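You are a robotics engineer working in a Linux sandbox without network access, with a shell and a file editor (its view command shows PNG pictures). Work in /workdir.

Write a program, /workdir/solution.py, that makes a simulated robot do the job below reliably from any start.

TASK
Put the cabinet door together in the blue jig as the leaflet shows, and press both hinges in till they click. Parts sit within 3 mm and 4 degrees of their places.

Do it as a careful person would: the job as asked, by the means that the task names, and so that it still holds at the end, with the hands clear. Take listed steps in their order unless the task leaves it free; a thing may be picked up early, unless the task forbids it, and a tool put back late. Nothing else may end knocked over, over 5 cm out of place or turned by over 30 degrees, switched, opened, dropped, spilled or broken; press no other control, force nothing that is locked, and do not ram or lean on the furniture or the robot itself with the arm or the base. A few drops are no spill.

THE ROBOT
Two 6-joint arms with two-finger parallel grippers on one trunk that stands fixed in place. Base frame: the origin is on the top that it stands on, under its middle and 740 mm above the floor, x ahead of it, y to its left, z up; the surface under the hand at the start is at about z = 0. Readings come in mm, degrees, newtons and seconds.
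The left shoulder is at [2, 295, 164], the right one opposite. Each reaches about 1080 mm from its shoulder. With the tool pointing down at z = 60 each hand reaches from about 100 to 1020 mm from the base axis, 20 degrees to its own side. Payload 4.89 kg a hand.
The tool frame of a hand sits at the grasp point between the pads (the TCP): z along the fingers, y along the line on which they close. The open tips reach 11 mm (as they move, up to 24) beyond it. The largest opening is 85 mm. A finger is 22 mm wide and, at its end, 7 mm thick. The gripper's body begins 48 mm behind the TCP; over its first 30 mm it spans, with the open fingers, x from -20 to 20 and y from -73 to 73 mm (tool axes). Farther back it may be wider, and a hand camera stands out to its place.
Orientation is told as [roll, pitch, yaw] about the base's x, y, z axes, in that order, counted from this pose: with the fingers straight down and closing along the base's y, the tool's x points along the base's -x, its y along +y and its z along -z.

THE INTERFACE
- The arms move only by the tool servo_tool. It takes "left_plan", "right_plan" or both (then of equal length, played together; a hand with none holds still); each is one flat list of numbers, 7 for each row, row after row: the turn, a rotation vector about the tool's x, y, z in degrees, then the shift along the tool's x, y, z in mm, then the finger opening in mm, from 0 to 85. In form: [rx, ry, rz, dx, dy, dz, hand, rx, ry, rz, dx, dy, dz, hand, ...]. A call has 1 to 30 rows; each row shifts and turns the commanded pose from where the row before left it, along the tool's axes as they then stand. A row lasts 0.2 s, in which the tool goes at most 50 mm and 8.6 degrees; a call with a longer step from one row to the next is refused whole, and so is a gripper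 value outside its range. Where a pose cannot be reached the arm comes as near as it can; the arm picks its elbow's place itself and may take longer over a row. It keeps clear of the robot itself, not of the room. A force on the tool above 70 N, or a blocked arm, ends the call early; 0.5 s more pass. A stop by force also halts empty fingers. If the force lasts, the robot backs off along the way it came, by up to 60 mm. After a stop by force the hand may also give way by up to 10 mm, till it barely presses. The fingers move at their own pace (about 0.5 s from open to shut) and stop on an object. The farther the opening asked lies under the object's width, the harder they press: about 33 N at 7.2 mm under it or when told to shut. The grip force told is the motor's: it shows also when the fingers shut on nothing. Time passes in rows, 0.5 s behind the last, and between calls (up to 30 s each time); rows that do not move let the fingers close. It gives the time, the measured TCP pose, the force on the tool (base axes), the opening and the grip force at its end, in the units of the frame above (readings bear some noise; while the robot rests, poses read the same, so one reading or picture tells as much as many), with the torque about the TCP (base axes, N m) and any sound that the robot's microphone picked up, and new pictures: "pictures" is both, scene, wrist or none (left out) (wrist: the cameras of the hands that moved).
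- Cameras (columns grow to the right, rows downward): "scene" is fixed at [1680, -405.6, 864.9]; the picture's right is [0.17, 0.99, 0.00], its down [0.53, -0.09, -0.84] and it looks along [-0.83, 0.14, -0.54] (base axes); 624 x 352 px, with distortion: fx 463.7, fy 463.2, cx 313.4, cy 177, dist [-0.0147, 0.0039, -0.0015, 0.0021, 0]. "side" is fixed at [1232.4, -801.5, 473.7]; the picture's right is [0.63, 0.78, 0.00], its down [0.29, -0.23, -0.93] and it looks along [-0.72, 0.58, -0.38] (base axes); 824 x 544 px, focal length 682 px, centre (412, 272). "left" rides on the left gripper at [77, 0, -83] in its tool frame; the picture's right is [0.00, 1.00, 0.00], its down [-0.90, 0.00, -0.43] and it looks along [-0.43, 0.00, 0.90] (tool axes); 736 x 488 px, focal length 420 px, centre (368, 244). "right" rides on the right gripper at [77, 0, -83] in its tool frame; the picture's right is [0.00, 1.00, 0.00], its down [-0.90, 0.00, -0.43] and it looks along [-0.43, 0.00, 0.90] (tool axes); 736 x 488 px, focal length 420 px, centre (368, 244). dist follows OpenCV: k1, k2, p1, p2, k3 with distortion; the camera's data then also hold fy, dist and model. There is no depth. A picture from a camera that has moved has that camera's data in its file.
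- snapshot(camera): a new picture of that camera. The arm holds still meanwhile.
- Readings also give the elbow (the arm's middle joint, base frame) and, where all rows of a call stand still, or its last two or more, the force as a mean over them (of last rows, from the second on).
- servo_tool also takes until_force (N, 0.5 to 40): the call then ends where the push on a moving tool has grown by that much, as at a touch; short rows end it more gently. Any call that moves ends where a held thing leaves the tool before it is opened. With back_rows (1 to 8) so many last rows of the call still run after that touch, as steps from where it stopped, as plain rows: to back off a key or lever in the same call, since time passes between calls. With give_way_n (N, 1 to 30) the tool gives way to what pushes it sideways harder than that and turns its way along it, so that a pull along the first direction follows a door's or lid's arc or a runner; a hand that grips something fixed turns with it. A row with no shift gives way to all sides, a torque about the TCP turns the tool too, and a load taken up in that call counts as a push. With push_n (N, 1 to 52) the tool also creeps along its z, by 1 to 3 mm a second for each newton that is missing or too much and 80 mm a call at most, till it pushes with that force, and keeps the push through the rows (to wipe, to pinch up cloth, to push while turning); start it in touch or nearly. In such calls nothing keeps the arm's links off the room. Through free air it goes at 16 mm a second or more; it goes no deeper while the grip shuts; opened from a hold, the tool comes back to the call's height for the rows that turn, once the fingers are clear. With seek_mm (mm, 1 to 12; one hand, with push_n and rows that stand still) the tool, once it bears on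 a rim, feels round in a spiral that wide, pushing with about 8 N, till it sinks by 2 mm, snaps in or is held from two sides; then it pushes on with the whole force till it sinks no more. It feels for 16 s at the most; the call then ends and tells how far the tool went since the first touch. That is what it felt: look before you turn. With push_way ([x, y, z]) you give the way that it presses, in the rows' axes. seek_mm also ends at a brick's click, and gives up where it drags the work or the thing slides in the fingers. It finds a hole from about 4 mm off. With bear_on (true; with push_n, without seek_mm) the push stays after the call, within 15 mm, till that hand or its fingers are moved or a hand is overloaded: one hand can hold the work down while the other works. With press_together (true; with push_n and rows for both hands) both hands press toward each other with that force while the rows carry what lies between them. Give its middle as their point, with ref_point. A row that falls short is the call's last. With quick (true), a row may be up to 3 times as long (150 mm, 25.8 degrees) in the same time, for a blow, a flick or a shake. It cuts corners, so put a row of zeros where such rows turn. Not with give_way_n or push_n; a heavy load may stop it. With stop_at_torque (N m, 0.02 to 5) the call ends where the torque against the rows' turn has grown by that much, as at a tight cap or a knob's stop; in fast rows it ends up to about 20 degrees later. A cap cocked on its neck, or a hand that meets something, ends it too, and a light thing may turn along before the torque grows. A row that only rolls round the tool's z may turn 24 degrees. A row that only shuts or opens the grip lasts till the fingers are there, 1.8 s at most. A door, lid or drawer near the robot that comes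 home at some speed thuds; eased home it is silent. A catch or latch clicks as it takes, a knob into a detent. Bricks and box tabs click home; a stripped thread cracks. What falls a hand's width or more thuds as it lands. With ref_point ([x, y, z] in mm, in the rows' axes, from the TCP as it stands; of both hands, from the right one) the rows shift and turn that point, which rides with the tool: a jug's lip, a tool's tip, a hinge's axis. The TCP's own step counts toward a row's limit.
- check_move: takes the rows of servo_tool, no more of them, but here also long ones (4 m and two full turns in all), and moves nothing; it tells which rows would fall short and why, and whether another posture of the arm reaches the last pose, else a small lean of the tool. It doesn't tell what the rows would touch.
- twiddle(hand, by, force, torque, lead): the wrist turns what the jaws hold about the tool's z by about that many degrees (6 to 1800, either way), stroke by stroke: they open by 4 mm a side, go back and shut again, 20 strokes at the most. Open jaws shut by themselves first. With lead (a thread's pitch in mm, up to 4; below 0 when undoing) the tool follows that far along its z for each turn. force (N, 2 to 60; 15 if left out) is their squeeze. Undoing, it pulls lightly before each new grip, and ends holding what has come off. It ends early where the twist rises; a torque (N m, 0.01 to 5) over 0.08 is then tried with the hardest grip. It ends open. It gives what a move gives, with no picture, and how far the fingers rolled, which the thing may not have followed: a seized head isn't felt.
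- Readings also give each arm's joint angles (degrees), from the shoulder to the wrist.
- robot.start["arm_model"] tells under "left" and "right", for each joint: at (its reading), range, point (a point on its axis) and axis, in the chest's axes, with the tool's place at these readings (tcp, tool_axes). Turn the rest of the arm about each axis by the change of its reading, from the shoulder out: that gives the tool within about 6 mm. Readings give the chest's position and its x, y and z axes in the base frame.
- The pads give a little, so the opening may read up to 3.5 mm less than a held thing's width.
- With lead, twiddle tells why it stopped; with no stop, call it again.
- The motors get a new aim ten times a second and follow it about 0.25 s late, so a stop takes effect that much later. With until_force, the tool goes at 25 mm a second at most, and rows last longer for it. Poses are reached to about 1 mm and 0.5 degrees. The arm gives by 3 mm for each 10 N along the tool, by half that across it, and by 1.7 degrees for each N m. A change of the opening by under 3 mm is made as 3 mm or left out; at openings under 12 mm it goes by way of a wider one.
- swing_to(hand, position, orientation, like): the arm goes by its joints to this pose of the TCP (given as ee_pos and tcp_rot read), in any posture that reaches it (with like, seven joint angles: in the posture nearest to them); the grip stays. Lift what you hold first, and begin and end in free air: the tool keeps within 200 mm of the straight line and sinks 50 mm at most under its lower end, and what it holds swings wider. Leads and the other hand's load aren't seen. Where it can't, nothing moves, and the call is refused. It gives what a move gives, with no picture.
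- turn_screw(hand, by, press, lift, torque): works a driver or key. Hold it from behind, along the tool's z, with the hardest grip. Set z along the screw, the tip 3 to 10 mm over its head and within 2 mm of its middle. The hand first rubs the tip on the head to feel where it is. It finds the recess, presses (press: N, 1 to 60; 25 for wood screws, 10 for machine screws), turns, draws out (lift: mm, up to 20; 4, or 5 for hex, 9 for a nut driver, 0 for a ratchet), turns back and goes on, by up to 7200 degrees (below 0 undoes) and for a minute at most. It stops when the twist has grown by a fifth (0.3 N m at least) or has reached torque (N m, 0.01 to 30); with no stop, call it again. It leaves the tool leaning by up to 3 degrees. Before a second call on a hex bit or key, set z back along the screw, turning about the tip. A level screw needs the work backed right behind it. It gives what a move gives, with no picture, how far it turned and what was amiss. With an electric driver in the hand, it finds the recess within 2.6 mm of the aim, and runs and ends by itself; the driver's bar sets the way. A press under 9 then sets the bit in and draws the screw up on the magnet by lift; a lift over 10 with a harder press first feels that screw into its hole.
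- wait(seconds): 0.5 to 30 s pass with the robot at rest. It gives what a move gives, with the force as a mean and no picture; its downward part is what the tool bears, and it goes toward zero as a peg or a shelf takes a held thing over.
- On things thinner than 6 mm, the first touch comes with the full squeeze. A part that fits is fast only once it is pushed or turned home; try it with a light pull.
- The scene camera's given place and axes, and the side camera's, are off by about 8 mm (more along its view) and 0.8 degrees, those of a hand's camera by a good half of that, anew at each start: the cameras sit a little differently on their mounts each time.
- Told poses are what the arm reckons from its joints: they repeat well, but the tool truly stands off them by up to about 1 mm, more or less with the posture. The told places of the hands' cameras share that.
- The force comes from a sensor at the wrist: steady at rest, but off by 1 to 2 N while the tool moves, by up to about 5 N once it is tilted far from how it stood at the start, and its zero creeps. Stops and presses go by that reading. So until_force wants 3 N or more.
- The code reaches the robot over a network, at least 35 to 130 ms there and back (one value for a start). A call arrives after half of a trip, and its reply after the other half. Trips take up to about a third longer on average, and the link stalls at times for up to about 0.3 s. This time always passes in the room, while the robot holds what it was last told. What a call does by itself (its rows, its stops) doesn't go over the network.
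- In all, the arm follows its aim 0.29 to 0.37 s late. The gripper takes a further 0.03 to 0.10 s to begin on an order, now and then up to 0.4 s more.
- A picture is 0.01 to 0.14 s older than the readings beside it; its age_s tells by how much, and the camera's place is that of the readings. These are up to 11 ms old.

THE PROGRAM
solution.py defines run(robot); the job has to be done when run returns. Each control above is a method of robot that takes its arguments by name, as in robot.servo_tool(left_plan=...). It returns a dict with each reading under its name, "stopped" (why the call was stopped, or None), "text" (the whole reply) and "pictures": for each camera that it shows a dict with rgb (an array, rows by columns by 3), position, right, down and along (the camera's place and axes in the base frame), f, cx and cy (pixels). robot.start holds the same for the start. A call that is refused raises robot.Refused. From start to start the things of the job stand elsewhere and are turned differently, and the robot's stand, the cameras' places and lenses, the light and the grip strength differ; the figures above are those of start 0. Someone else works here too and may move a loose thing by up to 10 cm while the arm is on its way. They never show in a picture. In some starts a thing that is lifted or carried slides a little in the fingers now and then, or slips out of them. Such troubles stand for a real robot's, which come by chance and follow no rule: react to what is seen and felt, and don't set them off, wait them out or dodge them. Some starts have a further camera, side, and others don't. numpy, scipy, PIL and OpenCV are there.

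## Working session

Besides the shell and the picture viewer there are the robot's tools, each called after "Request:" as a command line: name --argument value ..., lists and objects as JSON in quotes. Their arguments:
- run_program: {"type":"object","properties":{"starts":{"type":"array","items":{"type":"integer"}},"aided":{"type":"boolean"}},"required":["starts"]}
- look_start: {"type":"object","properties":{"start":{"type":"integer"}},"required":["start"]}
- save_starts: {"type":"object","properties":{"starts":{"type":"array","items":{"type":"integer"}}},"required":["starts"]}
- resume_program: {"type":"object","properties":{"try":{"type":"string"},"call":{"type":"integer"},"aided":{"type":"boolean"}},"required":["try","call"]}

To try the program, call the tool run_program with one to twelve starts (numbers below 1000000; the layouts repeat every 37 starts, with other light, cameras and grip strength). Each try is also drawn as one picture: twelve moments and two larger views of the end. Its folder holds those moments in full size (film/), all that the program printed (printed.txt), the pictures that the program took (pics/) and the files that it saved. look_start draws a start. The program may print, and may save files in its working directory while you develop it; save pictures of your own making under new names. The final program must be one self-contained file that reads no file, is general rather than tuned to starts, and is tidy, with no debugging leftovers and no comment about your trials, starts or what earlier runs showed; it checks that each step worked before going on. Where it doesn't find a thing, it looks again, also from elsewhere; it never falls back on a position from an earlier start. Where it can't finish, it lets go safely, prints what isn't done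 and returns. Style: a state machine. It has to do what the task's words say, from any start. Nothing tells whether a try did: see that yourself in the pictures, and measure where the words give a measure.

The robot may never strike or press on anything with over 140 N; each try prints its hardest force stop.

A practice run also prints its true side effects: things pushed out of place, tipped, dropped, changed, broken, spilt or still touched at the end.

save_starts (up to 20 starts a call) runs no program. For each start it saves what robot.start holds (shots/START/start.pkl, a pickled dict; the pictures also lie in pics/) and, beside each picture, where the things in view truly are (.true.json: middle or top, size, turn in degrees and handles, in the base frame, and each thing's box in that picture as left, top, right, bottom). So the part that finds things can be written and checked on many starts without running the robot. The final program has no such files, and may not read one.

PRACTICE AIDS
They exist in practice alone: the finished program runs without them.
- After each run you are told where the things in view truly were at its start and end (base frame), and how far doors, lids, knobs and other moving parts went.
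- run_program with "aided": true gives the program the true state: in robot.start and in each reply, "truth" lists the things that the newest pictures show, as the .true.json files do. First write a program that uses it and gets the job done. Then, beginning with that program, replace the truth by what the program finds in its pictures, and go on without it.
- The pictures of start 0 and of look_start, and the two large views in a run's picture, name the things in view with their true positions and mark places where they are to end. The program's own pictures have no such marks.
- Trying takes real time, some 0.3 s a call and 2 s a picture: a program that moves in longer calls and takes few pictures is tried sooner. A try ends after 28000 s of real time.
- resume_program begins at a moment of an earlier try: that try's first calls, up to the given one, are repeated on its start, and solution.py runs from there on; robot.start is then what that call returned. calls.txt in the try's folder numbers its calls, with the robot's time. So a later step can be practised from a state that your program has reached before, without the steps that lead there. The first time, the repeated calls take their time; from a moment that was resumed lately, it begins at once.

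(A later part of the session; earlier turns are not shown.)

```bash
cd /workdir; cat src/p6_grasp.py; cat dev/dbg.py dev/data.py dev/fake.py dev/res.py dev/ed.py dev/b.sh
```

```text
# ---------------------------------------------------------------- choosing grips

def both_ways(*values):
    return sorted({s * v for v in values for s in SIDES})


STILE_PINCHES = [(1, 19, box(both_ways(0, 25, 50), (0,), both_ways(0, 5.5, 12))),
                 (2, 57, box(both_ways(0, 25, 50), both_ways(0, 7), (0,)))]
# Per kind: the axis on which the fingers close, the width there, and places for the middle between the tips.
PINCHES = {'plain stile': STILE_PINCHES, 'bored stile': STILE_PINCHES,
           'panel': [(1, 5.6, box(both_ways(0, 35, 70, 82), (0,), both_ways(0, 28, 42)))],
           'rail': [(0, 57, box((0,), both_ways(0, 5.5, 7.5), both_ways(0, 10, 18, 26, 34))),
                    (1, 19, box(both_ways(0, 8), (0,), both_ways(0, 12, 24, 34)))],
           'hinge': [(1, 15.8, box((21, 27, 38, 50), (0,), (2.8, 5.5, 13))), (0, 34, box((0,), (0,), (-1.5,)))]}
BACKING = np.array([0, 6, 14, 24, 38, 60.0])    # stations on the way to a grip
LIFT = 35.0
PLIERS_OPENING = 35.0
RESTING = {'plain stile': [Z, -Z, Y, -Y], 'bored stile': [Z, -Z, Y, -Y], 'rail': [Y, -Y], 'panel': [Y, -Y], 'hinge': [Z]}
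NO_LOAD = np.zeros((0, 3))


class Grips:
    """Ways to hold a part at one width: tool poses in the part's frame, how good each is, the
    opening to come in with, and the goal (a pose and the gates before it) that they serve."""

    def __init__(self, axis, width, tools, merits, openings=None, goal=None):
        self.axis, self.width, self.tools, self.merits, self.goal = axis, width, tools, merits, goal
        self.openings = np.full(len(tools), width + 14.0) if openings is None else openings

    def only(self, chosen):
        return Grips(self.axis, self.width, self.tools[chosen], self.merits[chosen], self.openings[chosen], self.goal)


def pinches(kind, axis, width, tips):
    """The grips that close along this axis of the part with enough of the pads on it."""
    closing, solids = np.eye(3)[axis], SHAPES[kind].solids
    level = turn(closing, np.arange(0, 360, 15)) @ axes(np.roll(closing, 1), np.roll(closing, 2))
    turned = np.concatenate([level, level @ turn(Z, 180)])
    tools = (shift(tips)[:, None] @ turned @ shift(0, 0, -tip_reach(width))).reshape(-1, 4, 4)
    pad = box(np.linspace(-10, 10, 6), (0,), tip_reach(width) - np.linspace(1, 36, 14))
    touch = np.array([solids.distance(moved(tools, pad + s * (width / 2 - 1.5) * Y)) < 0 for s in SIDES])
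    area = touch.sum(2).min(0)
    balls = gripper_balls(width + 6)
    good = ((solids.distance(moved(tools, balls[:, :3])) - balls[:, 3]).min(1) > 1) & (area >= 12)
    middles = moved(tools[good], (touch.all(0)[good] @ pad / area[good, None])[:, None])[:, 0]
    slant = np.degrees(np.arccos(np.minimum(abs(tools[good, :3, 2]).max(1), 1)))
    return Grips(axis, width, tools[good], 0.7 * np.log(area[good]) - np.linalg.norm(middles, axis=1) / 35 - slant / 30)


GRIPS = {kind: [pinches(kind, *pinch) for pinch in ways] for kind, ways in PINCHES.items()}


def ranked(choice):
    """The grips one by one, the best first."""
    return sorted((grips.only(i) for grips in choice for i in range(len(grips.tools))), key=lambda grip: -grip.merits)


def best_merit(choice):
    return max([grips.merits.max() for grips in choice] + [-5])


def room(space, stations, least, spare=JOINT_SPARE):
    """The least clearance over each row's stations (tool poses); rows under least aren't followed up."""
    gaps = np.full(len(stations[0]), np.inf)
    for tools in stations:
        live = gaps >= least
        if live.any():
            gaps[live] = np.minimum(gaps[live], space.clearance(space.linkage.joints(tools[live], spare)))
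    return gaps


def backed(tools):
    return [tools @ shift(0, 0, -back) for back in BACKING]


def takeable(cell, arm, part, choice):
    """Those of the grips with which the arm can take the part where it lies."""
    found = []
    for grips in choice:
        tools = part.pose @ grips.tools
        shut = room(cell.space(arm, grips.width, [part], NO_LOAD), [tools, shift(0, 0, LIFT) @ tools], 0.9)
        gaps, openings = np.zeros((2, len(tools)))
        for play, least in ((24, 4), (16, 2.5), (10, 1.5)):
            left = (shut >= 0.9) & (openings == 0)
            coming = room(cell.space(arm, grips.width + play, load=NO_LOAD), backed(tools[left]), least)
            fits = np.flatnonzero(left)[coming >= least]
            gaps[fits] = np.minimum(coming[coming >= least], shut[fits] + 4)
            openings[fits] = grips.width + play
        merits = grips.merits + np.minimum(gaps, 6) / 6
        found.append(Grips(grips.axis, grips.width, grips.tools, merits, openings, grips.goal).only(openings > 0))
    return [grips for grips in found if len(grips.tools)]


def placeable(cell, arm, part, choice, goals):
    """Those of the grips with which the arm can bring the part to one of the goals, and leave it there."""
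    found = []
    for grips, (T, gates) in itertools.product(choice, goals):
        way = [shift(gate) @ T @ grips.tools for gate in [np.zeros(3), *gates]]
        gaps = room(cell.space(arm, grips.width, [part], NO_LOAD), way, 0.5)
        live = gaps >= 0.5
        leaving = room(cell.space(arm, grips.width + 14, [part], NO_LOAD), backed(way[0][live]), 0.5)
        gaps[live] = np.minimum(gaps[live] + 4, leaving)
        merits = grips.merits + np.minimum(gaps, 6) / 6
        found.append(Grips(grips.axis, grips.width, grips.tools, merits, grips.openings, (T, gates)).only(gaps >= 0.5))
    return [grips for grips in found if len(grips.tools)]


def resting_poses(cell, part, count=1500):
    """Poses in which the part would lie free on the board."""
    ups = np.array(RESTING[part.kind])[RNG.integers(0, len(RESTING[part.kind]), count)]
    yaws = RNG.integers(0, 2, count) * 180 + RNG.uniform(-1, 1, count) * (6 if 'stile' in part.kind else 90)
    poses = shift(RNG.uniform((-380, -140, 0), (380, 130, 0), (count, 3))) @ turn(Z, yaws) @ inv(axes(ups, X))
    poses[:, 2, 3] = BOARD_Z - moved(poses, part.shape.corners)[..., 2].min(1)
    points = moved(poses, load_points(part))
    others = solids_of(cell.things([part]))
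    apart = Solids(others.faces[1:]).distance(moved(cell.kit.pose, points)).min(1)
    return cell.kit.pose @ poses[(abs(points[..., :2]) < (400, 150)).all((1, 2)) & (apart > 14)]


def layable(cell, arm, part, choice, goals=()):
    """Those of the grips with which the arm can lay the part down where it can then be taken for a goal."""
    fitting = placeable(cell, arm, part, GRIPS[part.kind], goals) if goals else GRIPS[part.kind]
    found = []
    for T in resting_poses(cell, part)[:150]:
        laying = placeable(cell, arm, part, choice, [(T, [LIFT * Z])])
        with part.supposed(T):
            onward = laying and takeable(cell, arm, part, fitting)
        if onward:
            for grips in laying:
                grips.merits += 2 * best_merit(onward) - gap(part.pose, T)[0] / 400
            found += laying
        if len(found) > 25:
            break
    return found


def meetings(cell, giver, taker, part, choice, goals):
    """Pairs of grips, the best first: one to hold the part out in the air, one to take it over for a goal."""
    with giver.supposed(PARKED[giver.hand]):
        fitting = placeable(cell, taker, part, GRIPS[part.kind], goals)
    holds = ranked(choice)
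    if not holds or not fitting:
        return []
    count = 3000
    holds = [holds[i] for i in RNG.integers(0, min(len(holds), 150), count)]
    poses = (cell.kit.pose @ shift(RNG.uniform((60, -110, 170), (300, -40, 330), (count, 3)))
             @ turn(Z, RNG.uniform(0, 360, count)) @ turn(Y, RNG.normal(0, 8, count)) @ turn(X, RNG.uniform(0, 360, count)))
    tools = poses @ np.array([grip.tools for grip in holds])
    gaps = room(cell.space(giver, holds[0].width + 14, [part], NO_LOAD), backed(tools)[::5], 25)
    gaps = np.minimum(gaps, solids_of(cell.things([part])).distance(moved(poses, load_points(part))).min(1))
    pairs = []
    for i in np.flatnonzero((gaps > 25) & (tools[:, 2, 2] < -0.2))[:200]:
        with part.supposed(poses[i]), giver.supposed(tools[i]):
            taking = ranked(takeable(cell, taker, part, fitting))
        if taking:
            hold = holds[i]
            pairs.append((Grips(hold.axis, hold.width, hold.tools, hold.merits, hold.openings, (poses[i], [np.zeros(3)])),
                          taking[0]))
        if len(pairs) > 25:
            break
    return sorted(pairs, key=lambda pair: -pair[0].merits - pair[1].merits)


def pliers(cell, arm, hinge, seat):
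    """Tool poses that put one finger on a wing of the hinge and the other behind the stile."""
    tools = []
    for (slant, x, y), s, roll in itertools.product([(30, -13, 13), (25, -18, 10), (40, -11, 15)], SIDES, (0, 180)):
        along = -turn(Z, s * slant)[:3, 0]
        tools.append(seat @ axes(along, np.cross(Z, along), (x, s * y, -8)) @ shift(0, 0, -tip_reach(21)) @ turn(Z, roll))
    tools = np.array(tools)
    return tools[room(cell.space(arm, PLIERS_OPENING, [hinge]), backed(tools), 2) >= 2]


def load_points(part):
    return np.vstack([part.shape.corners[::max(1, len(part.shape.corners) // 30)], part.shape.skin[:60]])


def is_feasible(cell, arm, part, grip):
    """Whether there are free ways to the grip, and with the part from there to the first gate."""
    T, gates = grip.goal
    tool = part.pose @ grip.tools
    if cell.space(arm, grip.openings).route(arm.tool, tool @ shift(0, 0, -BACKING[-1])) is None:
        return False
    carrying = cell.space(arm, grip.width, [part], moved(inv(grip.tools), load_points(part)))
    return carrying.route(shift(0, 0, LIFT) @ tool, shift(gates[0]) @ T @ grip.tools) is not None


def first_feasible(cell, arm, part, choice):
    return next((grip for grip in ranked(choice)[:20] if is_feasible(cell, arm, part, grip)), None)


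import pickle
np.set_printoptions(precision=2, suppress=True, linewidth=200)
def note(*a):
    print(*[('%.2f' % x if isinstance(x, (float, np.floating)) else x) for x in a], flush=True)
def tell(cell, p):
    T = inv(cell.kit.pose) @ p.pose
    note('  ', p.kind, T[:3, 3].round(1), 'x', T[:3, 0], 'up', T[2, :3], 'sup', p.support, int(p.seen), 'cover', getattr(p, 'cover', 0))
SHOTS = [0]
def shot(cell, views, name, part=None):
    SHOTS[0] += 1
    if not views: return
    things = [t for t in cell.things() if part is None or t.kind != part.kind or gap(t.pose, part.pose)[0] > 25] + ([part] if part else [])
    solids, ims = solids_of(things), []
    for v in views:
        im = np.ascontiguousarray(v.image[..., ::-1].clip(0, 255).astype(np.uint8))
        for t in things:
            P = moved(t.pose, t.shape.edges); P = P[v.shows(P, solids)]
            for u in v.pixels(P):
                cv2.circle(im, tuple(u.round().astype(int)), 0, (0, 0, 255) if t is part else (255, 255, 0) if t.kind == 'kit' else (255, 0, 255), -1)
        ims.append(im)
    ims += [ims[0] * 0] * (-len(ims) % 3 if len(ims) > 3 else 0)
    cv2.imwrite('d%02d_%s.jpg' % (SHOTS[0], name), np.vstack([np.hstack(ims[i:i + 3]) for i in range(0, len(ims), 3)]), [1, 90])
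    pickle.dump(([(v.camera, v.told, v.pose, v.wobble, v.fingers and v.fingers.faces, v.balls) for v in views], [(t.kind, t.pose) for t in cell.things()], part and (part.kind, part.pose)),
                open('d%02d_%s.pkl' % (SHOTS[0], name), 'wb'))
CALLS = [0]
_call = Cell.call
def call(self, *a, **k):
    CALLS[0] += 1
    r = _call(self, *a, **k)
    odd = [l for l in r['text'].split('\n') if l.strip() and not l.startswith(('time_s', 'left_', 'right_', 'left joints allow', 'right joints allow', 'chest'))]
    keys = [x for x in r if not x.startswith(('time_s', 'left_', 'right_', 'left joints allow', 'right joints allow', 'chest', 'text', 'stopped', 'pictures'))]
    if odd or keys: note('   #', CALLS[0], odd, {x: r[x] for x in keys})
    return r
Cell.call = call
_snap = Cell.view
def snap(self, camera, picture=None):
    CALLS[0] += picture is None
    return _snap(self, camera, picture)
Cell.view = snap
def dump(job, state):
    c = job.cell
    if c.kit.pose is None: return
    ix = lambda p: c.parts.index(p) if p in c.parts else None
    allp = job.places + job.stands
    g = getattr(job, 'grip', None)
    d = dict(state=state, kit=c.kit.pose, mounts=c.mounts, parts=[(p.kind, p.pose) for p in c.parts], fitted=[ix(p.part) for p in job.places],
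             arms={h: (a.aim, a.asked, ix(a.held), a.grasp, a.width) for h, a in c.arms.items()}, part=ix(job.part), worker=job.worker.hand,
             target=job.target and allp.index(job.target), place=job.place and allp.index(job.place), grip=g.__dict__ if g else None,
             alike=getattr(job, 'alike', None), then=getattr(job, 'then', None) and job.then.__name__,
             next_grip=job.next_grip and job.next_grip.__dict__, clicked=[p.clicked for p in job.places], clicks=c.clicks, trail=job.trail)
    pickle.dump(d, open('s%03d_%s.pkl' % (CALLS[0], state), 'wb'))
def run(robot):
    if 'RESUME' not in globals():
        return Job(robot).run()
    import base64
    d = pickle.loads(base64.b64decode(RESUME)); CALLS[0] = d['call']
    start = dict(robot.start); start['arm_model'] = d['arm_model']
    start['pictures'] = {h: dict(p, rgb=np.zeros((488, 736, 3), np.uint8)) for h, p in d['pictures'].items()}
    robot.start = start
    job = Job(robot); c = job.cell; allp = job.places + job.stands
    c.kit.pose, c.mounts, c.parts = d['kit'], d['mounts'], [Thing(*p) for p in d['parts']]
    at = lambda L, i: None if i is None else L[i]
    for p, i in zip(job.places, d['fitted']): p.part = at(c.parts, i)
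    for h, (aim, asked, held, grasp, width) in d.get('arms', {}).items():
        a = c.arms[h]; a.aim, a.asked, a.held, a.grasp, a.width = aim, asked, at(c.parts, held), grasp, width
    job.part, job.target, job.place, job.alike = at(c.parts, d.get('part')), at(allp, d.get('target')), at(allp, d.get('place')), d.get('alike')
    job.worker, job.watcher = c.arms[d.get('worker', 'right')], c.arms[other(d.get('worker', 'right'))]
    if d.get('grip'): job.grip = Grips(**d['grip'])
    if d.get('then'): job.then = getattr(job, d['then'])
    if d.get('next_grip'): job.next_grip = Grips(**d['next_grip'])
    for p, k in zip(job.places, d.get('clicked', [])): p.clicked = k
    job.in_doubt = False
    c.clicks, job.trail = d.get('clicks', 0), d.get('trail', [])
    first = getattr(job, d['state'])
    def once():
        del job.survey
        return first
    job.survey = once
    job.run()
import sys,glob,json,pickle,time,os;sys.path.insert(0,'/workdir');sys.path.insert(0,'/workdir/dev')
import numpy as np,cv2
np.set_printoptions(precision=2,suppress=True,linewidth=170)
import lib as S
from lib import *
from lay import things
from mont import mont
STARTS=[0,1,2,4,5,8,13,16,19,23,25,26]
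def pic(f):
    j=json.load(open(f[:-4]+'.json'));j['rgb']=cv2.imread(f)[...,::-1];return j
def survey(s):
    d=sorted(glob.glob(f'/workdir/runs/00[78]_start{s}'))[0]
    kit,rec=pickle.load(open(d+'/survey.pkl','rb'))
    fs=[f for f in sorted(glob.glob(d+'/pics/*.png')) if '/000_' not in f]
    fingers=Solids.around(gripper_clouds(85)).at(inv(CAMERA))
    return kit,[View(pic(f),c,np.eye(4),fingers,b) for f,(c,t,b) in zip(fs,rec)]
def truth(s):
    os.chdir('/workdir');T=things(s)
    b=[t for t in T if t['name']=='door panel'][0]
    K=shift(b['centre'][0],b['centre'][1],0)@turn(Z,135)@shift(-295,-40,0)
    return K,T
def draw(view,things,scale=1,col=None,solids=None):
    im=cv2.resize(view.image[...,::-1].clip(0,255).astype(np.uint8),None,fx=scale,fy=scale,interpolation=cv2.INTER_CUBIC)
    solids=solids or solids_of(things)
    for i,t in enumerate(things):
        P=moved(t.pose,t.shape.edges);P=P[view.shows(P,solids)]
        c=(255,255,0) if t.kind=='kit' else [(0,0,255),(255,0,255),(0,255,255),(0,140,255)][i%4]
        for u in view.pixels(P): cv2.circle(im,tuple(((u+.5)*scale-.5).round().astype(int)),0 if scale<2 else 1,c,-1)
    return im
def calibrated(s):
    K0,V=survey(s);K,P,mounts,vp=pickle.load(open('/workdir/dev/cal.pkl','rb'))[s]
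    for v,(p,w) in zip(V,vp):
        v.pose,v.wobble=p,w;v.fingers=Solids.around(gripper_clouds(85)).at(inv(CAMERA@mounts[v.camera]))
    return V,Thing('kit',K),[Thing('bored stile',P[0]),Thing('panel',P[1])],mounts
def load_shot(f):
    """views, things, part of a dumped shot"""
    d=os.path.dirname(f);V,T,P=pickle.load(open(f,'rb'));js={g:json.load(open(g[:-4]+'.json')) for g in sorted(glob.glob(d+'/pics/*.png'))}
    out=[]
    for c,told,p,w,fi,b in V:
        m=[g for g,j in js.items() if g.endswith(c+'.png') and np.linalg.norm(np.array(j['position'])-told[:3,3])<.12]
        v=View(pic(m[0]),c,np.eye(4),fi and Solids(fi),b);v.pose,v.wobble=p,w;v.files=m;out.append(v)
    return out,[Thing(*t) for t in T],P and Thing(*P)
import builtins
def note(*a):
    print(*[('%.2f' % x if isinstance(x, (float, np.floating)) else x) for x in a], flush=True)
S.note=note;S.shot=lambda *a:0;S.tell=lambda *a:0
from fake import Fake
def job_from(s,things):
    """a job on the kinematic fake with these things known"""
    j=Job(Fake(s,S));c=j.cell;c.kit.pose=things[0].pose;c.parts=list(things[1:]);c.park(j.watcher)
    for pl in j.places:
        for p in c.parts:
            if p.kind==pl.kind and np.linalg.norm((inv(c.kit.pose)@p.pose)[:3,3]-pl.pose[:3,3])<6: pl.part=p
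    return j
def job_at(run,call,state='*'):
    import re
    d=pickle.load(open(sorted(glob.glob(f'/workdir/runs/{run}/s{call:03d}_{state}.pkl'),key=os.path.getmtime)[-1],'rb'))
    n=int(re.search(r'start(\d+)',run)[1])%37
    job=Job(Fake(n if n<27 else 0,S));c=job.cell;allp=job.places+job.stands
    c.kit.pose,c.mounts,c.parts=d['kit'],d['mounts'],[Thing(*p) for p in d['parts']]
    at=lambda L,i:None if i is None else L[i]
    for p,i in zip(job.places,d['fitted']): p.part=at(c.parts,i)
    for h,(aim,asked,held,grasp,width) in d['arms'].items():
        a=c.arms[h];c.robot.T[h]=aim;a.aim,a.asked=aim,(width if held is not None else asked);a.play(aim[None])
        a.held,a.grasp,a.width=at(c.parts,held),grasp,width
    job.part,job.target,job.place,job.alike=at(c.parts,d.get('part')),at(allp,d.get('target')),at(allp,d.get('place')),d.get('alike')
    job.worker,job.watcher=c.arms[d['worker']],c.arms[other(d['worker'])]
    if d.get('grip'): job.grip=Grips(**d['grip'])
    if d.get('then'): job.then=getattr(job,d['then'])
    for p,k in zip(job.places,d.get('clicked',[])): p.clicked=k
    job.in_doubt=False
    return job
import sys,pickle,time;sys.path.insert(0,'/workdir')
import numpy as np
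np.set_printoptions(precision=2,suppress=True,linewidth=170)
from lay import things
def truthT(t,S):
    return S.shift(t['centre'])@S.turn(S.Z,t['yaw'])
class Fake:
    """kinematic stand-in for the robot: no pictures"""
    class Refused(Exception):pass
    def __init__(s,n,S):
        s.S=S;s.start=pickle.load(open(f'/workdir/shots/{n}/start.pkl','rb'));s.r=dict(s.start,stopped=None);s.L={h:S.Linkage(h,s.start) for h in S.HANDS}
        s.T={h:S.pose(S.Rotation.from_euler('xyz',s.r[h+'_tcp_rot'],degrees=True).as_matrix(),s.r[h+'_ee_pos'])@S.DOWN for h in S.HANDS}
    def servo_tool(s,**kw):
        S=s.S;s.r=dict(s.r)
        for h in S.HANDS:
            if h+'_plan' in kw:
                rows=np.reshape(kw[h+'_plan'],(-1,7));assert len(rows)<=30
                for r in rows:
                    assert np.linalg.norm(r[:3])<8.6 and np.linalg.norm(r[3:6])<50,r
                    s.T[h]=s.T[h]@S.from_step(np.r_[r[3:6],r[:3]])
                s.r['time_s']+=len(rows)*.2+.6;s.r[h+'_opening']=rows[-1,6]
                s.r[h+'_ee_pos']=s.T[h][:3,3];s.r[h+'_tcp_rot']=S.Rotation.from_matrix((s.T[h]@S.DOWN)[:3,:3]).as_euler('xyz',degrees=True)
                s.r[h+'_joint angles']=np.insert(s.L[h].joints(s.T[h])[0],2,0)
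        return s.r
    def snapshot(s,camera):
        p=dict(s.start['pictures'][camera])
        if camera in s.T:
            C=s.T[camera]@s.S.CAMERA;p.update(position=C[:3,3],right=C[:3,0],down=C[:3,1],along=C[:3,2])
        return {'pictures':{camera:p}}
"""res.py run call [state]: builds solution.py to resume there"""
import sys,glob,pickle,base64,os,re
run,call=sys.argv[1],int(sys.argv[2])
d=pickle.load(open(sorted(glob.glob(f'/workdir/runs/{run}/s{call:03d}_*.pkl'),key=os.path.getmtime)[-1],'rb'));d['call']=call
if len(sys.argv)>3: d['state']=sys.argv[3]
n=int(re.search(r'start(\d+)',run)[1]);f=f'/workdir/shots/{n}/start.pkl'
st=pickle.load(open(f if os.path.exists(f) else f'/workdir/shots/{n%37}/start.pkl','rb'))
d['arm_model']=st['arm_model'];d['pictures']={h:{k:st['pictures'][h][k] for k in('f','cx','cy')} for h in('left','right')}
os.system('sh /workdir/dev/b.sh dev/dbg.py '+' '.join(sys.argv[4:]))
open('/workdir/solution.py','a').write('\nRESUME = %r\n'%base64.b64encode(pickle.dumps(d)).decode())
print(d['state'])
def sub(f,a,b):
    f='/workdir/'+f
    s=open(f).read(); assert s.count(a)==1,(f,a,s.count(a)); open(f,'w').write(s.replace(a,b))
J='src/p7_job.py'
cd /workdir; cat src/p1_geom.py src/p2_shapes.py src/p3_robot.py src/p4_vision.py src/p4b_search.py src/p5_arm.py src/p6_grasp.py $(ls src/p7*.py 2>/dev/null) > dev/lib.py
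cat dev/lib.py "$@" > solution.py
```

```bash
cd /workdir; cat src/p4_vision.py src/p4b_search.py
```

```text
# ---------------------------------------------------------------- seeing

class Thing:
    """A shape at a pose.  slack is how far a fit may move it: mm and degrees on its own axes."""

    def __init__(self, kind, T=None, slack=None):
        self.kind, self.pose, self.slack = kind, T, slack
        self.shape = KIT if kind == 'kit' else SHAPES[kind]
        self.support = self.weakest = self.seen = self.merit = 0.0

    @property
    def middle(self):
        return moved(self.pose, self.shape.middle[None])[0]

    @property
    def solids(self):
        return self.shape.solids.at(self.pose)

    @property
    def evidence(self):
        """Edges that were found speak for the pose, those that were missed against it."""
        return (self.support - 0.6) * self.seen

    @contextlib.contextmanager
    def supposed(self, T):
        before, self.pose = self.pose, T
        try:
            yield
        finally:
            self.pose = before


def solids_of(things, base=None):
    return Solids((base.faces if base else []) + [f for thing in things for f in thing.solids.faces])


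class Sight:
    """A camera's place and lens, and what of the robot stands in its way."""

    def __init__(self, T, lens, size, fingers=None, balls=None):
        self.pose, self.lens, self.size = T, np.array(lens, float), np.array(size)
        self.fingers, self.balls = fingers, balls

    def local(self, points):
        return (points - self.pose[:3, 3]) @ self.pose[:3, :3]

    def pixels(self, points):
        p = self.local(points)
        return p[..., :2] / np.maximum(p[..., 2:], 1) * self.lens[0] + self.lens[1:]

    def rays(self, pixels):
        return np.c_[(pixels - self.lens[1:]) / self.lens[0], np.ones(len(pixels))] @ self.pose[:3, :3].T

    def robot_hit(self, rays):
        """Per ray: the share of its length at which it meets the robot."""
        share = np.full(len(rays), np.inf)
        if self.fingers is not None:
            share = self.fingers.hit(np.zeros(3), rays @ self.pose[:3, :3], 1.2)[0]
        if self.balls is not None:
            to, length = self.balls[:, :3] - self.pose[:3, 3], np.linalg.norm(rays, axis=1)
            along = (rays / length[:, None]).astype(np.float32) @ to.T.astype(np.float32)
            inside = along ** 2 - ((to ** 2).sum(1) - self.balls[:, 3] ** 2).astype(np.float32)
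            enter = np.where((inside > 0) & (along > 0), along - np.sqrt(abs(inside)), np.inf)
            share = np.minimum(share, enter.min(1) / length)
        return share

    def shows(self, points, solids):
        uv = self.pixels(points)
        shown = ((uv > 5) & (uv < self.size - 6)).all(1) & (self.local(points)[:, 2] > 25)
        rays = points[shown] - self.pose[:3, 3]
        shown[shown] = (solids.hit(self.pose[:3, 3], rays, -0.12)[0] >= 1) & (self.robot_hit(rays) >= 1)
        return shown

    def lone_edges(self, thing, solids):
        """Which edge points show, and for each of them 1 / the number of edges that run together there."""
        world = moved(thing.pose, thing.shape.edges)
        shown = self.shows(world, solids)
        if shown.sum() < 3:
            return shown, np.ones(shown.sum())
        uv, along = self.edge_terms(thing, shown)[:2]
        world, tangents = world[shown], thing.shape.tangents[shown] @ thing.pose[:3, :3].T
        spacing = thing.shape.step * self.lens[0] / self.local(world)[:, 2]
        i, j = cKDTree(uv).query_pairs(np.median(spacing) / 2 + 3, output_type='ndarray').T
        apart = uv[j] - uv[i]
        together = ((abs((along[i] * along[j]).sum(1)) > 0.9) & (abs((apart * along[i]).sum(1)) < spacing[i] / 2)
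                    & (abs(apart[:, 0] * along[i, 1] - apart[:, 1] * along[i, 0]) < 2.5)
                    & (np.linalg.norm(np.cross(world[j] - world[i], tangents[i]), axis=1) > 0.8))
        return shown, 1 / (1 + np.bincount(np.r_[i[together], j[together]], minlength=len(uv)))

    def edge_terms(self, thing, chosen):
        """For edge points: pixel, direction in the picture, and how the distance across the
        edge changes with a step of the thing and with a step of the camera."""
        points, R = thing.shape.edges[chosen], thing.pose[:3, :3]
        world = moved(thing.pose, points)
        uv, p = self.pixels(world), self.local(world)
        along = (self.pixels(world + 0.1 * thing.shape.tangents[chosen] @ R.T) - uv) * p[:, 2:] / self.lens[0] * 10
        facing = np.clip(np.linalg.norm(along, axis=1) * 2 - 0.3, 0, 1)
        along = unit(along)
        across = np.c_[-along[:, 1], along[:, 0]]
        g = np.c_[across, -(across * p[:, :2]).sum(1) / p[:, 2]] * self.lens[0] / p[:, 2:]
        h = g @ self.pose[:3, :3].T @ R
        return uv, along, facing, np.c_[h, np.radians(np.cross(points, h))], -np.c_[g, np.radians(np.cross(p, g))]

    def knowledge(self, thing, solids):
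        """The information matrix that this sight gives about the thing's pose."""
        shown, lone = self.lone_edges(thing, solids)
        if len(lone) < 3:
            return np.zeros((6, 6))
        _, _, facing, J, _ = self.edge_terms(thing, shown)
        sharp = J.T @ (J * (0.02 * thing.shape.step * facing * lone ** 2)[:, None])
        return sharp @ np.linalg.inv(np.eye(6) + np.diag([0.02] * 3 + [0.005] * 3) @ sharp)


class View(Sight):
    """A picture with its camera's pose."""

    def __init__(self, picture, camera, mount=np.eye(4), fingers=None, balls=None):
        rgb = np.ascontiguousarray(picture['rgb'][..., :3], np.uint8)
        f, cx, cy = picture['f'], picture['cx'] - 0.5, picture['cy'] - 0.5
        if picture.get('dist') is not None:
            lens = np.array([[f, 0, cx], [0, picture.get('fy', f), cy], [0, 0, 1.0]])
            plain = np.array([[f, 0, cx], [0, f, cy], [0, 0, 1.0]])
            rgb = cv2.undistort(rgb, lens, np.array(picture['dist'], float), None, plain)
        turned = Rotation.from_matrix(np.array([picture[k] for k in ('right', 'down', 'along')]).T)
        self.told, self.camera = pose(turned.as_matrix(), picture['position']), camera
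        super().__init__(self.told @ mount, (f, cx, cy), rgb.shape[1::-1], fingers, balls)
        self.wobble = np.zeros(6)
        self.image = cv2.GaussianBlur(rgb.astype(np.float32), (0, 0), 0.7)

    def tints(self):
        """Per pixel: log red over green, log blue over green, log green."""
        log = np.log(cv2.GaussianBlur(self.image, (0, 0), 0.9) + 4)
        return log[..., 0] - log[..., 1], log[..., 2] - log[..., 1], log[..., 1]

    def edge_offsets(self, uv, along, reach):
        """How far across each expected edge the picture's edge lies, and how clear it is."""
        across = np.c_[-along[:, 1], along[:, 0]]
        steps = np.arange(-reach - 1, reach + 1.01, 0.5)
        profile = 0
        for k in (-2, 0, 2):
            at = (uv[:, None] + steps[:, None] * across[:, None] + k * along[:, None]).astype(np.float32)
            profile = profile + cv2.remap(self.image, at[..., 0], at[..., 1], cv2.INTER_CUBIC,
                                          borderMode=cv2.BORDER_REPLICATE) / 3
        slope = np.linalg.norm(profile[:, 2:] - profile[:, :-2], axis=2)
        before, here, after, steps = slope[:, :-2], slope[:, 1:-1], slope[:, 2:], steps[2:-2]
        peaks = (here > before) & (here >= after) & (here > 3)
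        merit = peaks * np.sqrt(here) * np.exp(-0.5 * (steps / (0.6 * reach)) ** 2)
        best = (np.arange(len(uv)), merit.argmax(1))
        bend = np.minimum(before[best] - 2 * here[best] + after[best], -1e-6)
        offset = steps[best[1]] + np.clip(0.25 * (before[best] - after[best]) / bend, -0.5, 0.5)
        return offset, (merit[best] > 0) * np.minimum(here[best] / 14, 1)


WOBBLE = np.array([0.45] * 3 + [0.06] * 3)      # the arm's true pose about its told one
MOUNT_SLACK = np.array([4.0, 4.0, 8.0] + [0.5] * 3)


def align(views, things, reaches, mounts=None, hiding=(), wobble=False):
    """Moves the things that have slack till their edges lie on those in the pictures.

    The other things are landmarks; the hiding ones only stand in the way.  With wobble, each
    camera's pose is fitted too, and with mounts its seat on the hand.  Each thing is told the
    share of its visible edges that were found (support), that share for the direction of
    motion in which it is least (weakest), and how many edges show (seen).
    """
    loose = [t for t in things if t.slack is not None]
    cameras = list(mounts or ())
    shaky = views if wobble else []
    slack = np.concatenate([t.slack for t in loose] + [MOUNT_SLACK] * len(cameras) + [WOBBLE] * len(shaky))
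    blocks = np.arange(len(slack)).reshape(-1, 6)
    origins = [t.pose for t in loose]
    seats = [view.pose @ inv(from_step(view.wobble)) for view in shaky]
    state = np.concatenate([np.zeros(6 * len(loose))] + [to_step(mounts[c]) for c in cameras]
                           + [view.wobble for view in shaky])
    for turn_number, reach in enumerate(reaches):
        if turn_number in (0, len(reaches) // 2, len(reaches) - 1):
            solids = solids_of([*things, *hiding])
            edges = [[view.lone_edges(thing, solids) for thing in things] for view in views]
        normal, pull = np.diag(slack ** -2.0), -state / slack ** 2
        found, visible = np.zeros((2, len(things)))
        held, expected = np.zeros((2, len(things), 6, 6))
        for v, view in enumerate(views):
            for i, (thing, (shown, lone)) in enumerate(zip(things, edges[v])):
                if len(lone) < 3:
                    continue
                uv, along, facing, by_thing, by_camera = view.edge_terms(thing, shown)
                offset, clear = view.edge_offsets(uv, along, reach)
                weight = 0.15 * clear * facing * lone ** 2 / (1 + (offset / (0.3 * reach)) ** 2)
                counts = facing * lone * thing.shape.weights[shown]
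                matches = counts * np.minimum(2 * clear, 1) * (abs(offset) < 1.2)
                found[i] += matches.sum()
                visible[i] += counts.sum()
                held[i] += by_thing.T @ (by_thing * matches[:, None])
                expected[i] += by_thing.T @ (by_thing * counts[:, None])
                terms = [(blocks[len(loose) + len(cameras) + v], by_camera)] if wobble else []
                if view.camera in cameras:
                    terms.append((blocks[len(loose) + cameras.index(view.camera)], by_camera))
                if thing in loose:
                    terms.append((blocks[loose.index(thing)], by_thing))
                if terms:
                    index, J = np.concatenate([t[0] for t in terms]), np.hstack([t[1] for t in terms])
                    normal[np.ix_(index, index)] += J.T @ (J * weight[:, None])
                    pull[index] += J.T @ (weight * offset)
        state = state + np.linalg.solve(normal, pull) * (1.5 if reach > 2 else 1)
        steps = state.reshape(-1, 6)
        for thing, origin, step in zip(loose, origins, steps):
            thing.pose = origin @ from_step(step)
        for camera, step in zip(cameras, steps[len(loose):]):
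            mounts[camera] = from_step(step)
        for view, seat, step in zip(shaky, seats, steps[len(loose) + len(cameras):]):
            view.wobble = step
            view.pose = (view.told @ mounts[view.camera] if view.camera in cameras else seat) @ from_step(step)
    for i, thing in enumerate(things):
        floor = np.diag(np.repeat([10, 10 * np.radians(thing.shape.corners.std(0).max()) ** 2], 3))
        thing.support, thing.seen = found[i] / max(visible[i], 1), visible[i]
        thing.weakest = np.linalg.eigvals(np.linalg.solve(expected[i] + floor, held[i] + floor)).real.min()


def lookup(image, uv):
    """The image's values at pixels, and which pixels lie in it."""
    size = np.array(image.shape[1::-1])
    inside = ((uv > 0) & (uv < size - 1)).all(-1)
    at = (np.clip(uv, 0, size - 1) + 0.5).astype(np.int32)
    return image[at[..., 1], at[..., 0]], inside


def climb(poses, merit, spreads, keep, tries=16):
    """Improves the best poses by random steps of shrinking spread; the best comes first."""
    for spread, count in zip(spreads, keep):
        poses = poses[np.argsort(-merit(poses, spread))[:count]]
        for _ in range(3):
            steps = RNG.normal(size=(len(poses), tries, 6)) * spread * (RNG.random((len(poses), tries, 6)) < 0.6)
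            steps[:, 0] = 0
            near = poses[:, None] @ from_step(steps.reshape(-1, 6)).reshape(-1, tries, 4, 4)
            best = merit(near.reshape(-1, 4, 4), spread).reshape(-1, tries).argmax(1)
            poses = near[np.arange(len(poses)), best]
    return poses[np.argsort(-merit(poses, spreads[-1]))]


def spot_kit(views):
    """The kit's rough pose, from the green of the board and the blue of the jig."""
    board = np.array([(x, y, 12) for x in np.linspace(-395, 395, 24) for y in np.linspace(-148, 148, 9)
                      if abs(x) > 185 or y < 0])
    rim = np.array([(x, y, 0) for x in np.linspace(-410, 410, 24) for y in (-182, 182)]
                   + [(x, y, 0) for x in (-432, 432) for y in np.linspace(-160, 160, 12)])
    jig = np.array([(x, y, 24) for x in np.linspace(-165, 165, 10) for y in (18, 70, 122)]
                   + [(s * 155, 60, z) for s in SIDES for z in np.linspace(60, 215, 10)])
    maps = []
    for view in views:
        red, blue, _ = view.tints()
        is_blue = (blue - red > 0.35) & (blue > 0.08)
        maps.append((((red < -0.05) & (blue < -0.05)).astype(np.float32), is_blue.astype(np.float32)))

    def merit(poses, _=None):
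        total = 0
        for points, colour, sign in ((board, 0, 1), (rim, 0, -1), (jig, 1, 1)):
            world = moved(poses, points)
            seen = [lookup(m[colour], view.pixels(world)) for view, m in zip(views, maps)]
            count = sum(inside.sum(1) for _, inside in seen)
            total = total + sign * sum((value * inside).sum(1) for value, inside in seen) / (count + len(points) / 4)
        return total

    grid = box(np.arange(200, 900, 50), np.arange(-600, 600, 50), (0,))
    poses = (shift(grid)[:, None] @ turn(Z, np.arange(0, 360, 15))).reshape(-1, 4, 4)
    flat = np.array([1, 1, 0, 0, 0, 0.25])
    return climb(poses, merit, [25 * flat, 10 * flat, 3 * flat], [30, 8, 3])[0]


# ---------------------------------------------------------------- finding the parts

class Clues:
    """What one picture says about where a part may be: pixels that nothing known explains, and edges."""

    CELL = 4

    def __init__(self, view, kit, known, near=None):
        self.view = view
        self.range = view.pose[2, 3] - 30 if near is None else max(view.local(near)[2], 80)
        columns, rows = view.size // self.CELL
        grid = np.stack(np.meshgrid(np.arange(columns), np.arange(rows)), -1).reshape(-1, 2)
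        rays, eye = view.rays((grid + 0.5) * self.CELL - 0.5), view.pose[:3, 3]
        depth, which = solids_of([kit] + known).hit(eye, rays)
        ground = np.where(which < 0, 3, np.append(KIT_COLOURS, 4)[np.minimum(which, len(KIT_COLOURS))])
        robot = view.robot_hit(rays)
        table = moved(inv(kit.pose), eye + rays * (-eye[2] / np.minimum(rays[:, 2:], -1e-6)))
        beyond = (abs(table[:, 0]) > 640) | (table[:, 1] < -330) | (table[:, 1] > np.where(table[:, 0] < 10, 175, 230))
        ground[(ground == 3) & beyond] = 4
        ground[robot < depth] = 4

        def spread_out(values):
            return cv2.resize(values.reshape(rows, columns), tuple(view.size), interpolation=cv2.INTER_NEAREST)

        red, blue, light = view.tints()
        green = (red < -0.05) & (blue < -0.12) & (light > 3.8)
        if green.sum() < 500:
            red, blue, light = red + 0.17, blue + 0.29, light - 4.8
        else:
            red, blue, light = (c - np.median(c[green]) for c in (red, blue, light))
        unlike = [(np.hypot(red, blue) - 0.13) / 0.05, (0.3 - blue + red) / 0.15,
                  np.maximum((light + 0.1) / 0.15, np.minimum(red - blue - 0.15, light + 0.8) / 0.08),
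                  (np.maximum(blue + 0.12, 0) * 0.85 + (0.39 - red) * 0.55 - 0.12) / 0.06, np.zeros_like(red)]
        self.strange = np.ones_like(red)
        for colour, measure in enumerate(unlike):
            near = cv2.dilate(spread_out((ground == colour).astype(np.uint8)), np.ones((5, 5))) > 0
            self.strange[near] = np.clip(measure[near], -1, self.strange[near])
        self.depth = spread_out(np.minimum(depth, robot).astype(np.float32))

        gx, gy = (cv2.Sobel(np.log(view.image + 12), cv2.CV_32F, *d) / 8 for d in ((1, 0), (0, 1)))
        grain = np.stack([(gy * gy - gx * gx).sum(2), -2 * (gx * gy).sum(2)], -1)
        power = np.linalg.norm(grain, axis=2, keepdims=True)
        self.grains = {0: grain / (power + 0.004)}

    def grain(self, level):
        """The edges' doubled directions, blurred over 2 ** level pixels."""
        if level not in self.grains:
            self.grains[level] = cv2.GaussianBlur(self.grains[0], (0, 0), 2 ** level) * np.hypot(1, 0.7 * 2 ** level)
        return self.grains[level]

    def _sample(self, image, p):
        uv = p[..., :2] / np.maximum(p[..., 2:], 1) * self.view.lens[0] + self.view.lens[1:]
        depth, inside = lookup(self.depth, uv)
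        return lookup(image, uv)[0], inside & (p[..., 2] < depth + 8) & (p[..., 2] > 25)

    def at(self, points):
        value, shown = self._sample(self.strange, self.view.local(points))
        return value * shown

    def merit(self, shape, poses, blur, count):
        """For each pose: how well the shape covers strange pixels, and its edges lie on edges."""
        merits = np.zeros(len(poses))
        middles = moved(poses, shape.middle[None])[:, 0]
        uv, distance = self.view.pixels(middles), self.view.local(middles)[:, 2]
        border = np.ptp(shape.corners, axis=0).max() / 2 * self.view.lens[0] / np.maximum(distance[:, None], 1)
        near = ((uv > -border) & (uv < self.view.size + border)).all(1) & (distance > 0)
        if not near.any():
            return merits
        M = (inv(self.view.pose) @ poses[near]).astype(np.float32)
        turned = M[:, :3, :3].swapaxes(1, 2)
        p = moved(M, shape.skin[:count].astype(np.float32))
        facing = -(shape.normals[:count].astype(np.float32) @ turned * p).sum(2) / np.linalg.norm(p, axis=2)
        value, shown = self._sample(self.strange, p)
        nearness = np.minimum(self.range / np.maximum(p[..., 2], 1), 1.5) ** 2
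        cover = (np.maximum(facing, 0) * nearness * value * shown).mean(1)

        some = shape.outline[:count]
        p, t = moved(M, shape.edges[some].astype(np.float32)), shape.tangents[some].astype(np.float32) @ turned
        front = np.minimum(*((shape.sides[some, k].astype(np.float32) @ turned * p).sum(2) for k in (0, 1))) < 0
        dx, dy = (t[..., k] - p[..., k] / np.maximum(p[..., 2], 1) * t[..., 2] for k in (0, 1))
        length = np.hypot(dx, dy) + 1e-6
        level = int(np.clip(np.round(np.log2(blur * self.view.lens[0] / np.median(distance[near]))), 0, 4))
        grain, shown = self._sample(self.grain(level), p)
        match = np.clip((grain[..., 0] * (dx * dx - dy * dy) + grain[..., 1] * 2 * dx * dy) / length ** 2, -0.2, 0.9)
        merits[near] = 2.5 * cover + 2.5 * ((match - 0.15) * length * front * shown).mean(1)
        return merits


RESTS = {'plain stile': [(Z, 2), (-Z, 2), (Y, 1), (-Y, 1)],
         'bored stile': [(Z, 2), (-Z, 2), (Y, 1), (-Y, 1)],
         'panel': [(Z, 2), (Y, 2)],
         'rail': [(Y, 6), (X, 1), (-X, 1), (Z, 1), (Y + Z, 1), (Z - Y, 1)],
         'hinge': [(Z, 12), (-Z, 2), (Y, 1), (-Y, 1), (X, 1)]}      # a part's upward axis, and how usual it is
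TWINS = {'plain stile': [turn(X, 180)], 'bored stile': [turn(X, 180), turn(Y, 180), turn(Z, 180)],
         'panel': [], 'rail': [turn(Z, 180)], 'hinge': []}           # turns that leave the outline nearly alike
FREE = np.array([8.0] * 3 + [8.0] * 3)


def guesses(kind, clue, count):
    """Resting poses that put the part on strange pixels, along the edges there; and the points at those pixels."""
    shape, view = SHAPES[kind], clue.view
    rows, columns = np.nonzero(cv2.erode(clue.strange, np.ones((4, 4))) > 0.5)
    if not len(rows):
        return np.zeros((0, 4, 4)), np.zeros((0, 3))
    pixels = np.c_[columns, rows][RNG.integers(0, len(rows), count)]
    grain = lookup(clue.grain(3), pixels)[0]
    angle = np.arctan2(grain[:, 1], grain[:, 0]) / 2
    drop, aside = (view.rays(uv) for uv in (pixels, pixels + np.c_[np.cos(angle), np.sin(angle)]))
    drop, aside = (rays / np.minimum(rays[:, 2:], -1e-3) for rays in (drop, aside))
    yaw = np.degrees(np.arctan2(*(aside - drop).T[1::-1])) + 90 * RNG.integers(0, 4, count)
    wild = RNG.random((count, 1)) ** 2 * (0.25 if 'stile' in kind else 1)
    ups, shares = map(np.array, zip(*RESTS[kind]))
    ups = ups[RNG.choice(len(ups), count, p=shares / shares.sum())]
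    lean = from_step(RNG.normal(size=(count, 6)) * wild * [0, 0, 0, 22, 22, 25])
    poses = turn(Z, yaw) @ lean @ inv(axes(ups, np.where(ups[:, :1] == 0, X, Y)))
    floor = RNG.choice([0, 12, 12, 12], count) + RNG.exponential(12, count) * (RNG.random(count) < 0.4)
    poses[:, 2, 3] = floor - moved(poses, shape.corners[::3])[..., 2].min(1)
    spots = moved(poses, shape.skin[RNG.integers(0, len(shape.skin), (count, 3))])
    spots = spots[np.arange(count), spots[..., 2].argmax(1)]
    points = view.pose[:3, 3] + drop * (spots[:, 2:] - view.pose[2, 3])
    return shift(points - spots) @ poses, points


def distinct(poses, count):
    """The first poses that differ from each other."""
    chosen = []
    for T in poses:
        if len(chosen) < count and all(gap(T, U)[0] > 3 or gap(T, U)[1] > 4 for U in chosen):
            chosen.append(T)
    return chosen


def best_fit(kind, poses, clues, hiding, spreads, keep, resting=True):
    """Brings rough poses to fit the pictures; gives the best as a thing."""
    shape, views = SHAPES[kind], [clue.view for clue in clues]
    lever = np.minimum(np.degrees(2.5 / np.sqrt(np.ptp(shape.corners, axis=0) ** 2 @ (1 - np.eye(3)))), 2)

    solids = solids_of(hiding, TABLE.at(hiding[0].pose))
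    probes = np.vstack([shape.corners[RNG.permutation(len(shape.corners))[:30]], shape.skin[:20]])

    def merit(poses, spread, count=90):
        total = sum(clue.merit(shape, poses, 0.8 * spread[0], count) for clue in clues)
        if resting and len(poses) < 3000:
            points = moved(poses, probes)
            height = solids.near(points[:, 0], 320).distance(points).min(1)
            total -= 0.1 * np.maximum(-height - 1 - spread[0] / 2, 0) + 0.03 * np.maximum(height - 5 - spread[0], 0)
        return total

    def polished(T):
        thing = Thing(kind, T, FREE)
        align(views, [thing], [5, 4, 4, 3, 3, 2, 2], hiding=hiding)
        thing.merit = max(merit(thing.pose[None], [1.0], 600)[0], 0) ** 0.5 * thing.support
        return thing

    steps = [s * np.r_[1, 1, 1, lever] for s in spreads]
    things = [polished(T) for T in distinct(climb(poses, merit, steps, keep), 4)]
    best = max(things, key=lambda thing: thing.merit)
    for twin in [np.eye(4)] + TWINS[kind]:
        shaken = best.pose @ twin @ from_step(RNG.normal(size=(12, 6)) * 2 * steps[-1])
        things += [polished(T) for T in [best.pose @ twin] + distinct(climb(shaken, merit, steps[-2:], [12, 6]), 2)]
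    top = max(thing.merit for thing in things)
    return max((thing for thing in things if thing.merit >= 0.95 * top), key=lambda thing: thing.evidence)


def search(kind, views, kit, known, near=None):
    """Looks for a part of this kind among what the known things leave unexplained; None if it isn't there."""
    clues = [Clues(view, kit, known, near) for view in views]
    for _ in range(3):
        poses, points = map(np.concatenate, zip(*(guesses(kind, clue, 32000 // len(clues)) for clue in clues)))
        votes, local = np.array([clue.at(points) for clue in clues]), moved(inv(kit.pose), points)
        good = (abs(local[:, 0]) < 620) & (abs(local[:, 1] + 30) < 250)
        if near is not None:
            good &= np.linalg.norm(points[:, :2] - near[:2], axis=1) < 280
        liking = votes.sum(0) + 2 * np.minimum(votes, 0).sum(0) + RNG.normal(size=len(points)) * 1.5
        poses = poses[good][np.argsort(-liking[good])[:8000]]
        if kind == 'panel':
            poses = np.concatenate([poses, [kit.pose @ PANEL_CLIPS]])
        if len(poses):
            thing = best_fit(kind, poses, clues, [kit] + known, [7, 4, 2, 1], [120, 50, 20, 10])
            if is_credible(thing, clues, [kit] + known):
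                return thing
    return None


def refit(part, views, kit, known):
    """The part as these pictures show it near its known pose; None if it isn't there."""
    clues = [Clues(view, kit, known, part.middle) for view in views]
    poses = part.pose @ from_step(RNG.normal(size=(40, 6)) * np.linspace(0, 4, 40)[:, None])
    thing = best_fit(part.kind, poses, clues, [kit] + known, [2, 1], [16, 8])
    return thing if is_credible(thing, clues, [kit] + known) else None


def is_credible(thing, clues, hiding):
    """Whether the thing's edges were found, and its faces lie on pixels that nothing else explains."""
    points, normals = moved(thing.pose, thing.shape.skin), thing.shape.normals @ thing.pose[:3, :3].T
    solids, votes = solids_of([thing] + hiding), []
    for clue in clues:
        facing = (normals * unit(clue.view.pose[:3, 3] - points)).sum(1)
        votes.append(clue.at(points) * clue.view.shows(points, solids) * facing ** 2)
    thing.cover = np.maximum(votes, 0).sum() / max(np.abs(votes).sum(), 2)
    return thing.seen > 60 and thing.support > 0.62 and thing.cover > (0.5 if thing.kind == 'hinge' else 0.72)


def slid_poses(part, tool, views, kit, known):
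    """The likeliest poses of a held part that may have slid and turned between the fingers."""
    clues = [Clues(view, kit, known, part.middle) for view in views]
    pads, closing = tool @ shift(0, 0, 8), abs(tool[:3, 1] @ part.pose[:3, :3]) > 0.7
    steps = RNG.normal(size=(4000, 6)) * [10, 0, 10, 0, 14, 0]
    lever = np.degrees(2.5 / np.linalg.norm(np.ptp(part.shape.corners, axis=0)))
    poses = climb(pads @ from_step(steps) @ inv(pads) @ part.pose,
                  lambda poses, spread: sum(clue.merit(part.shape, poses, 0.8 * spread.max(), 120) for clue in clues),
                  [s * np.r_[~closing, closing * min(lever, 1)] for s in (3, 1.5, 0.7)], [60, 30, 16])
    return distinct(poses, 4)
```

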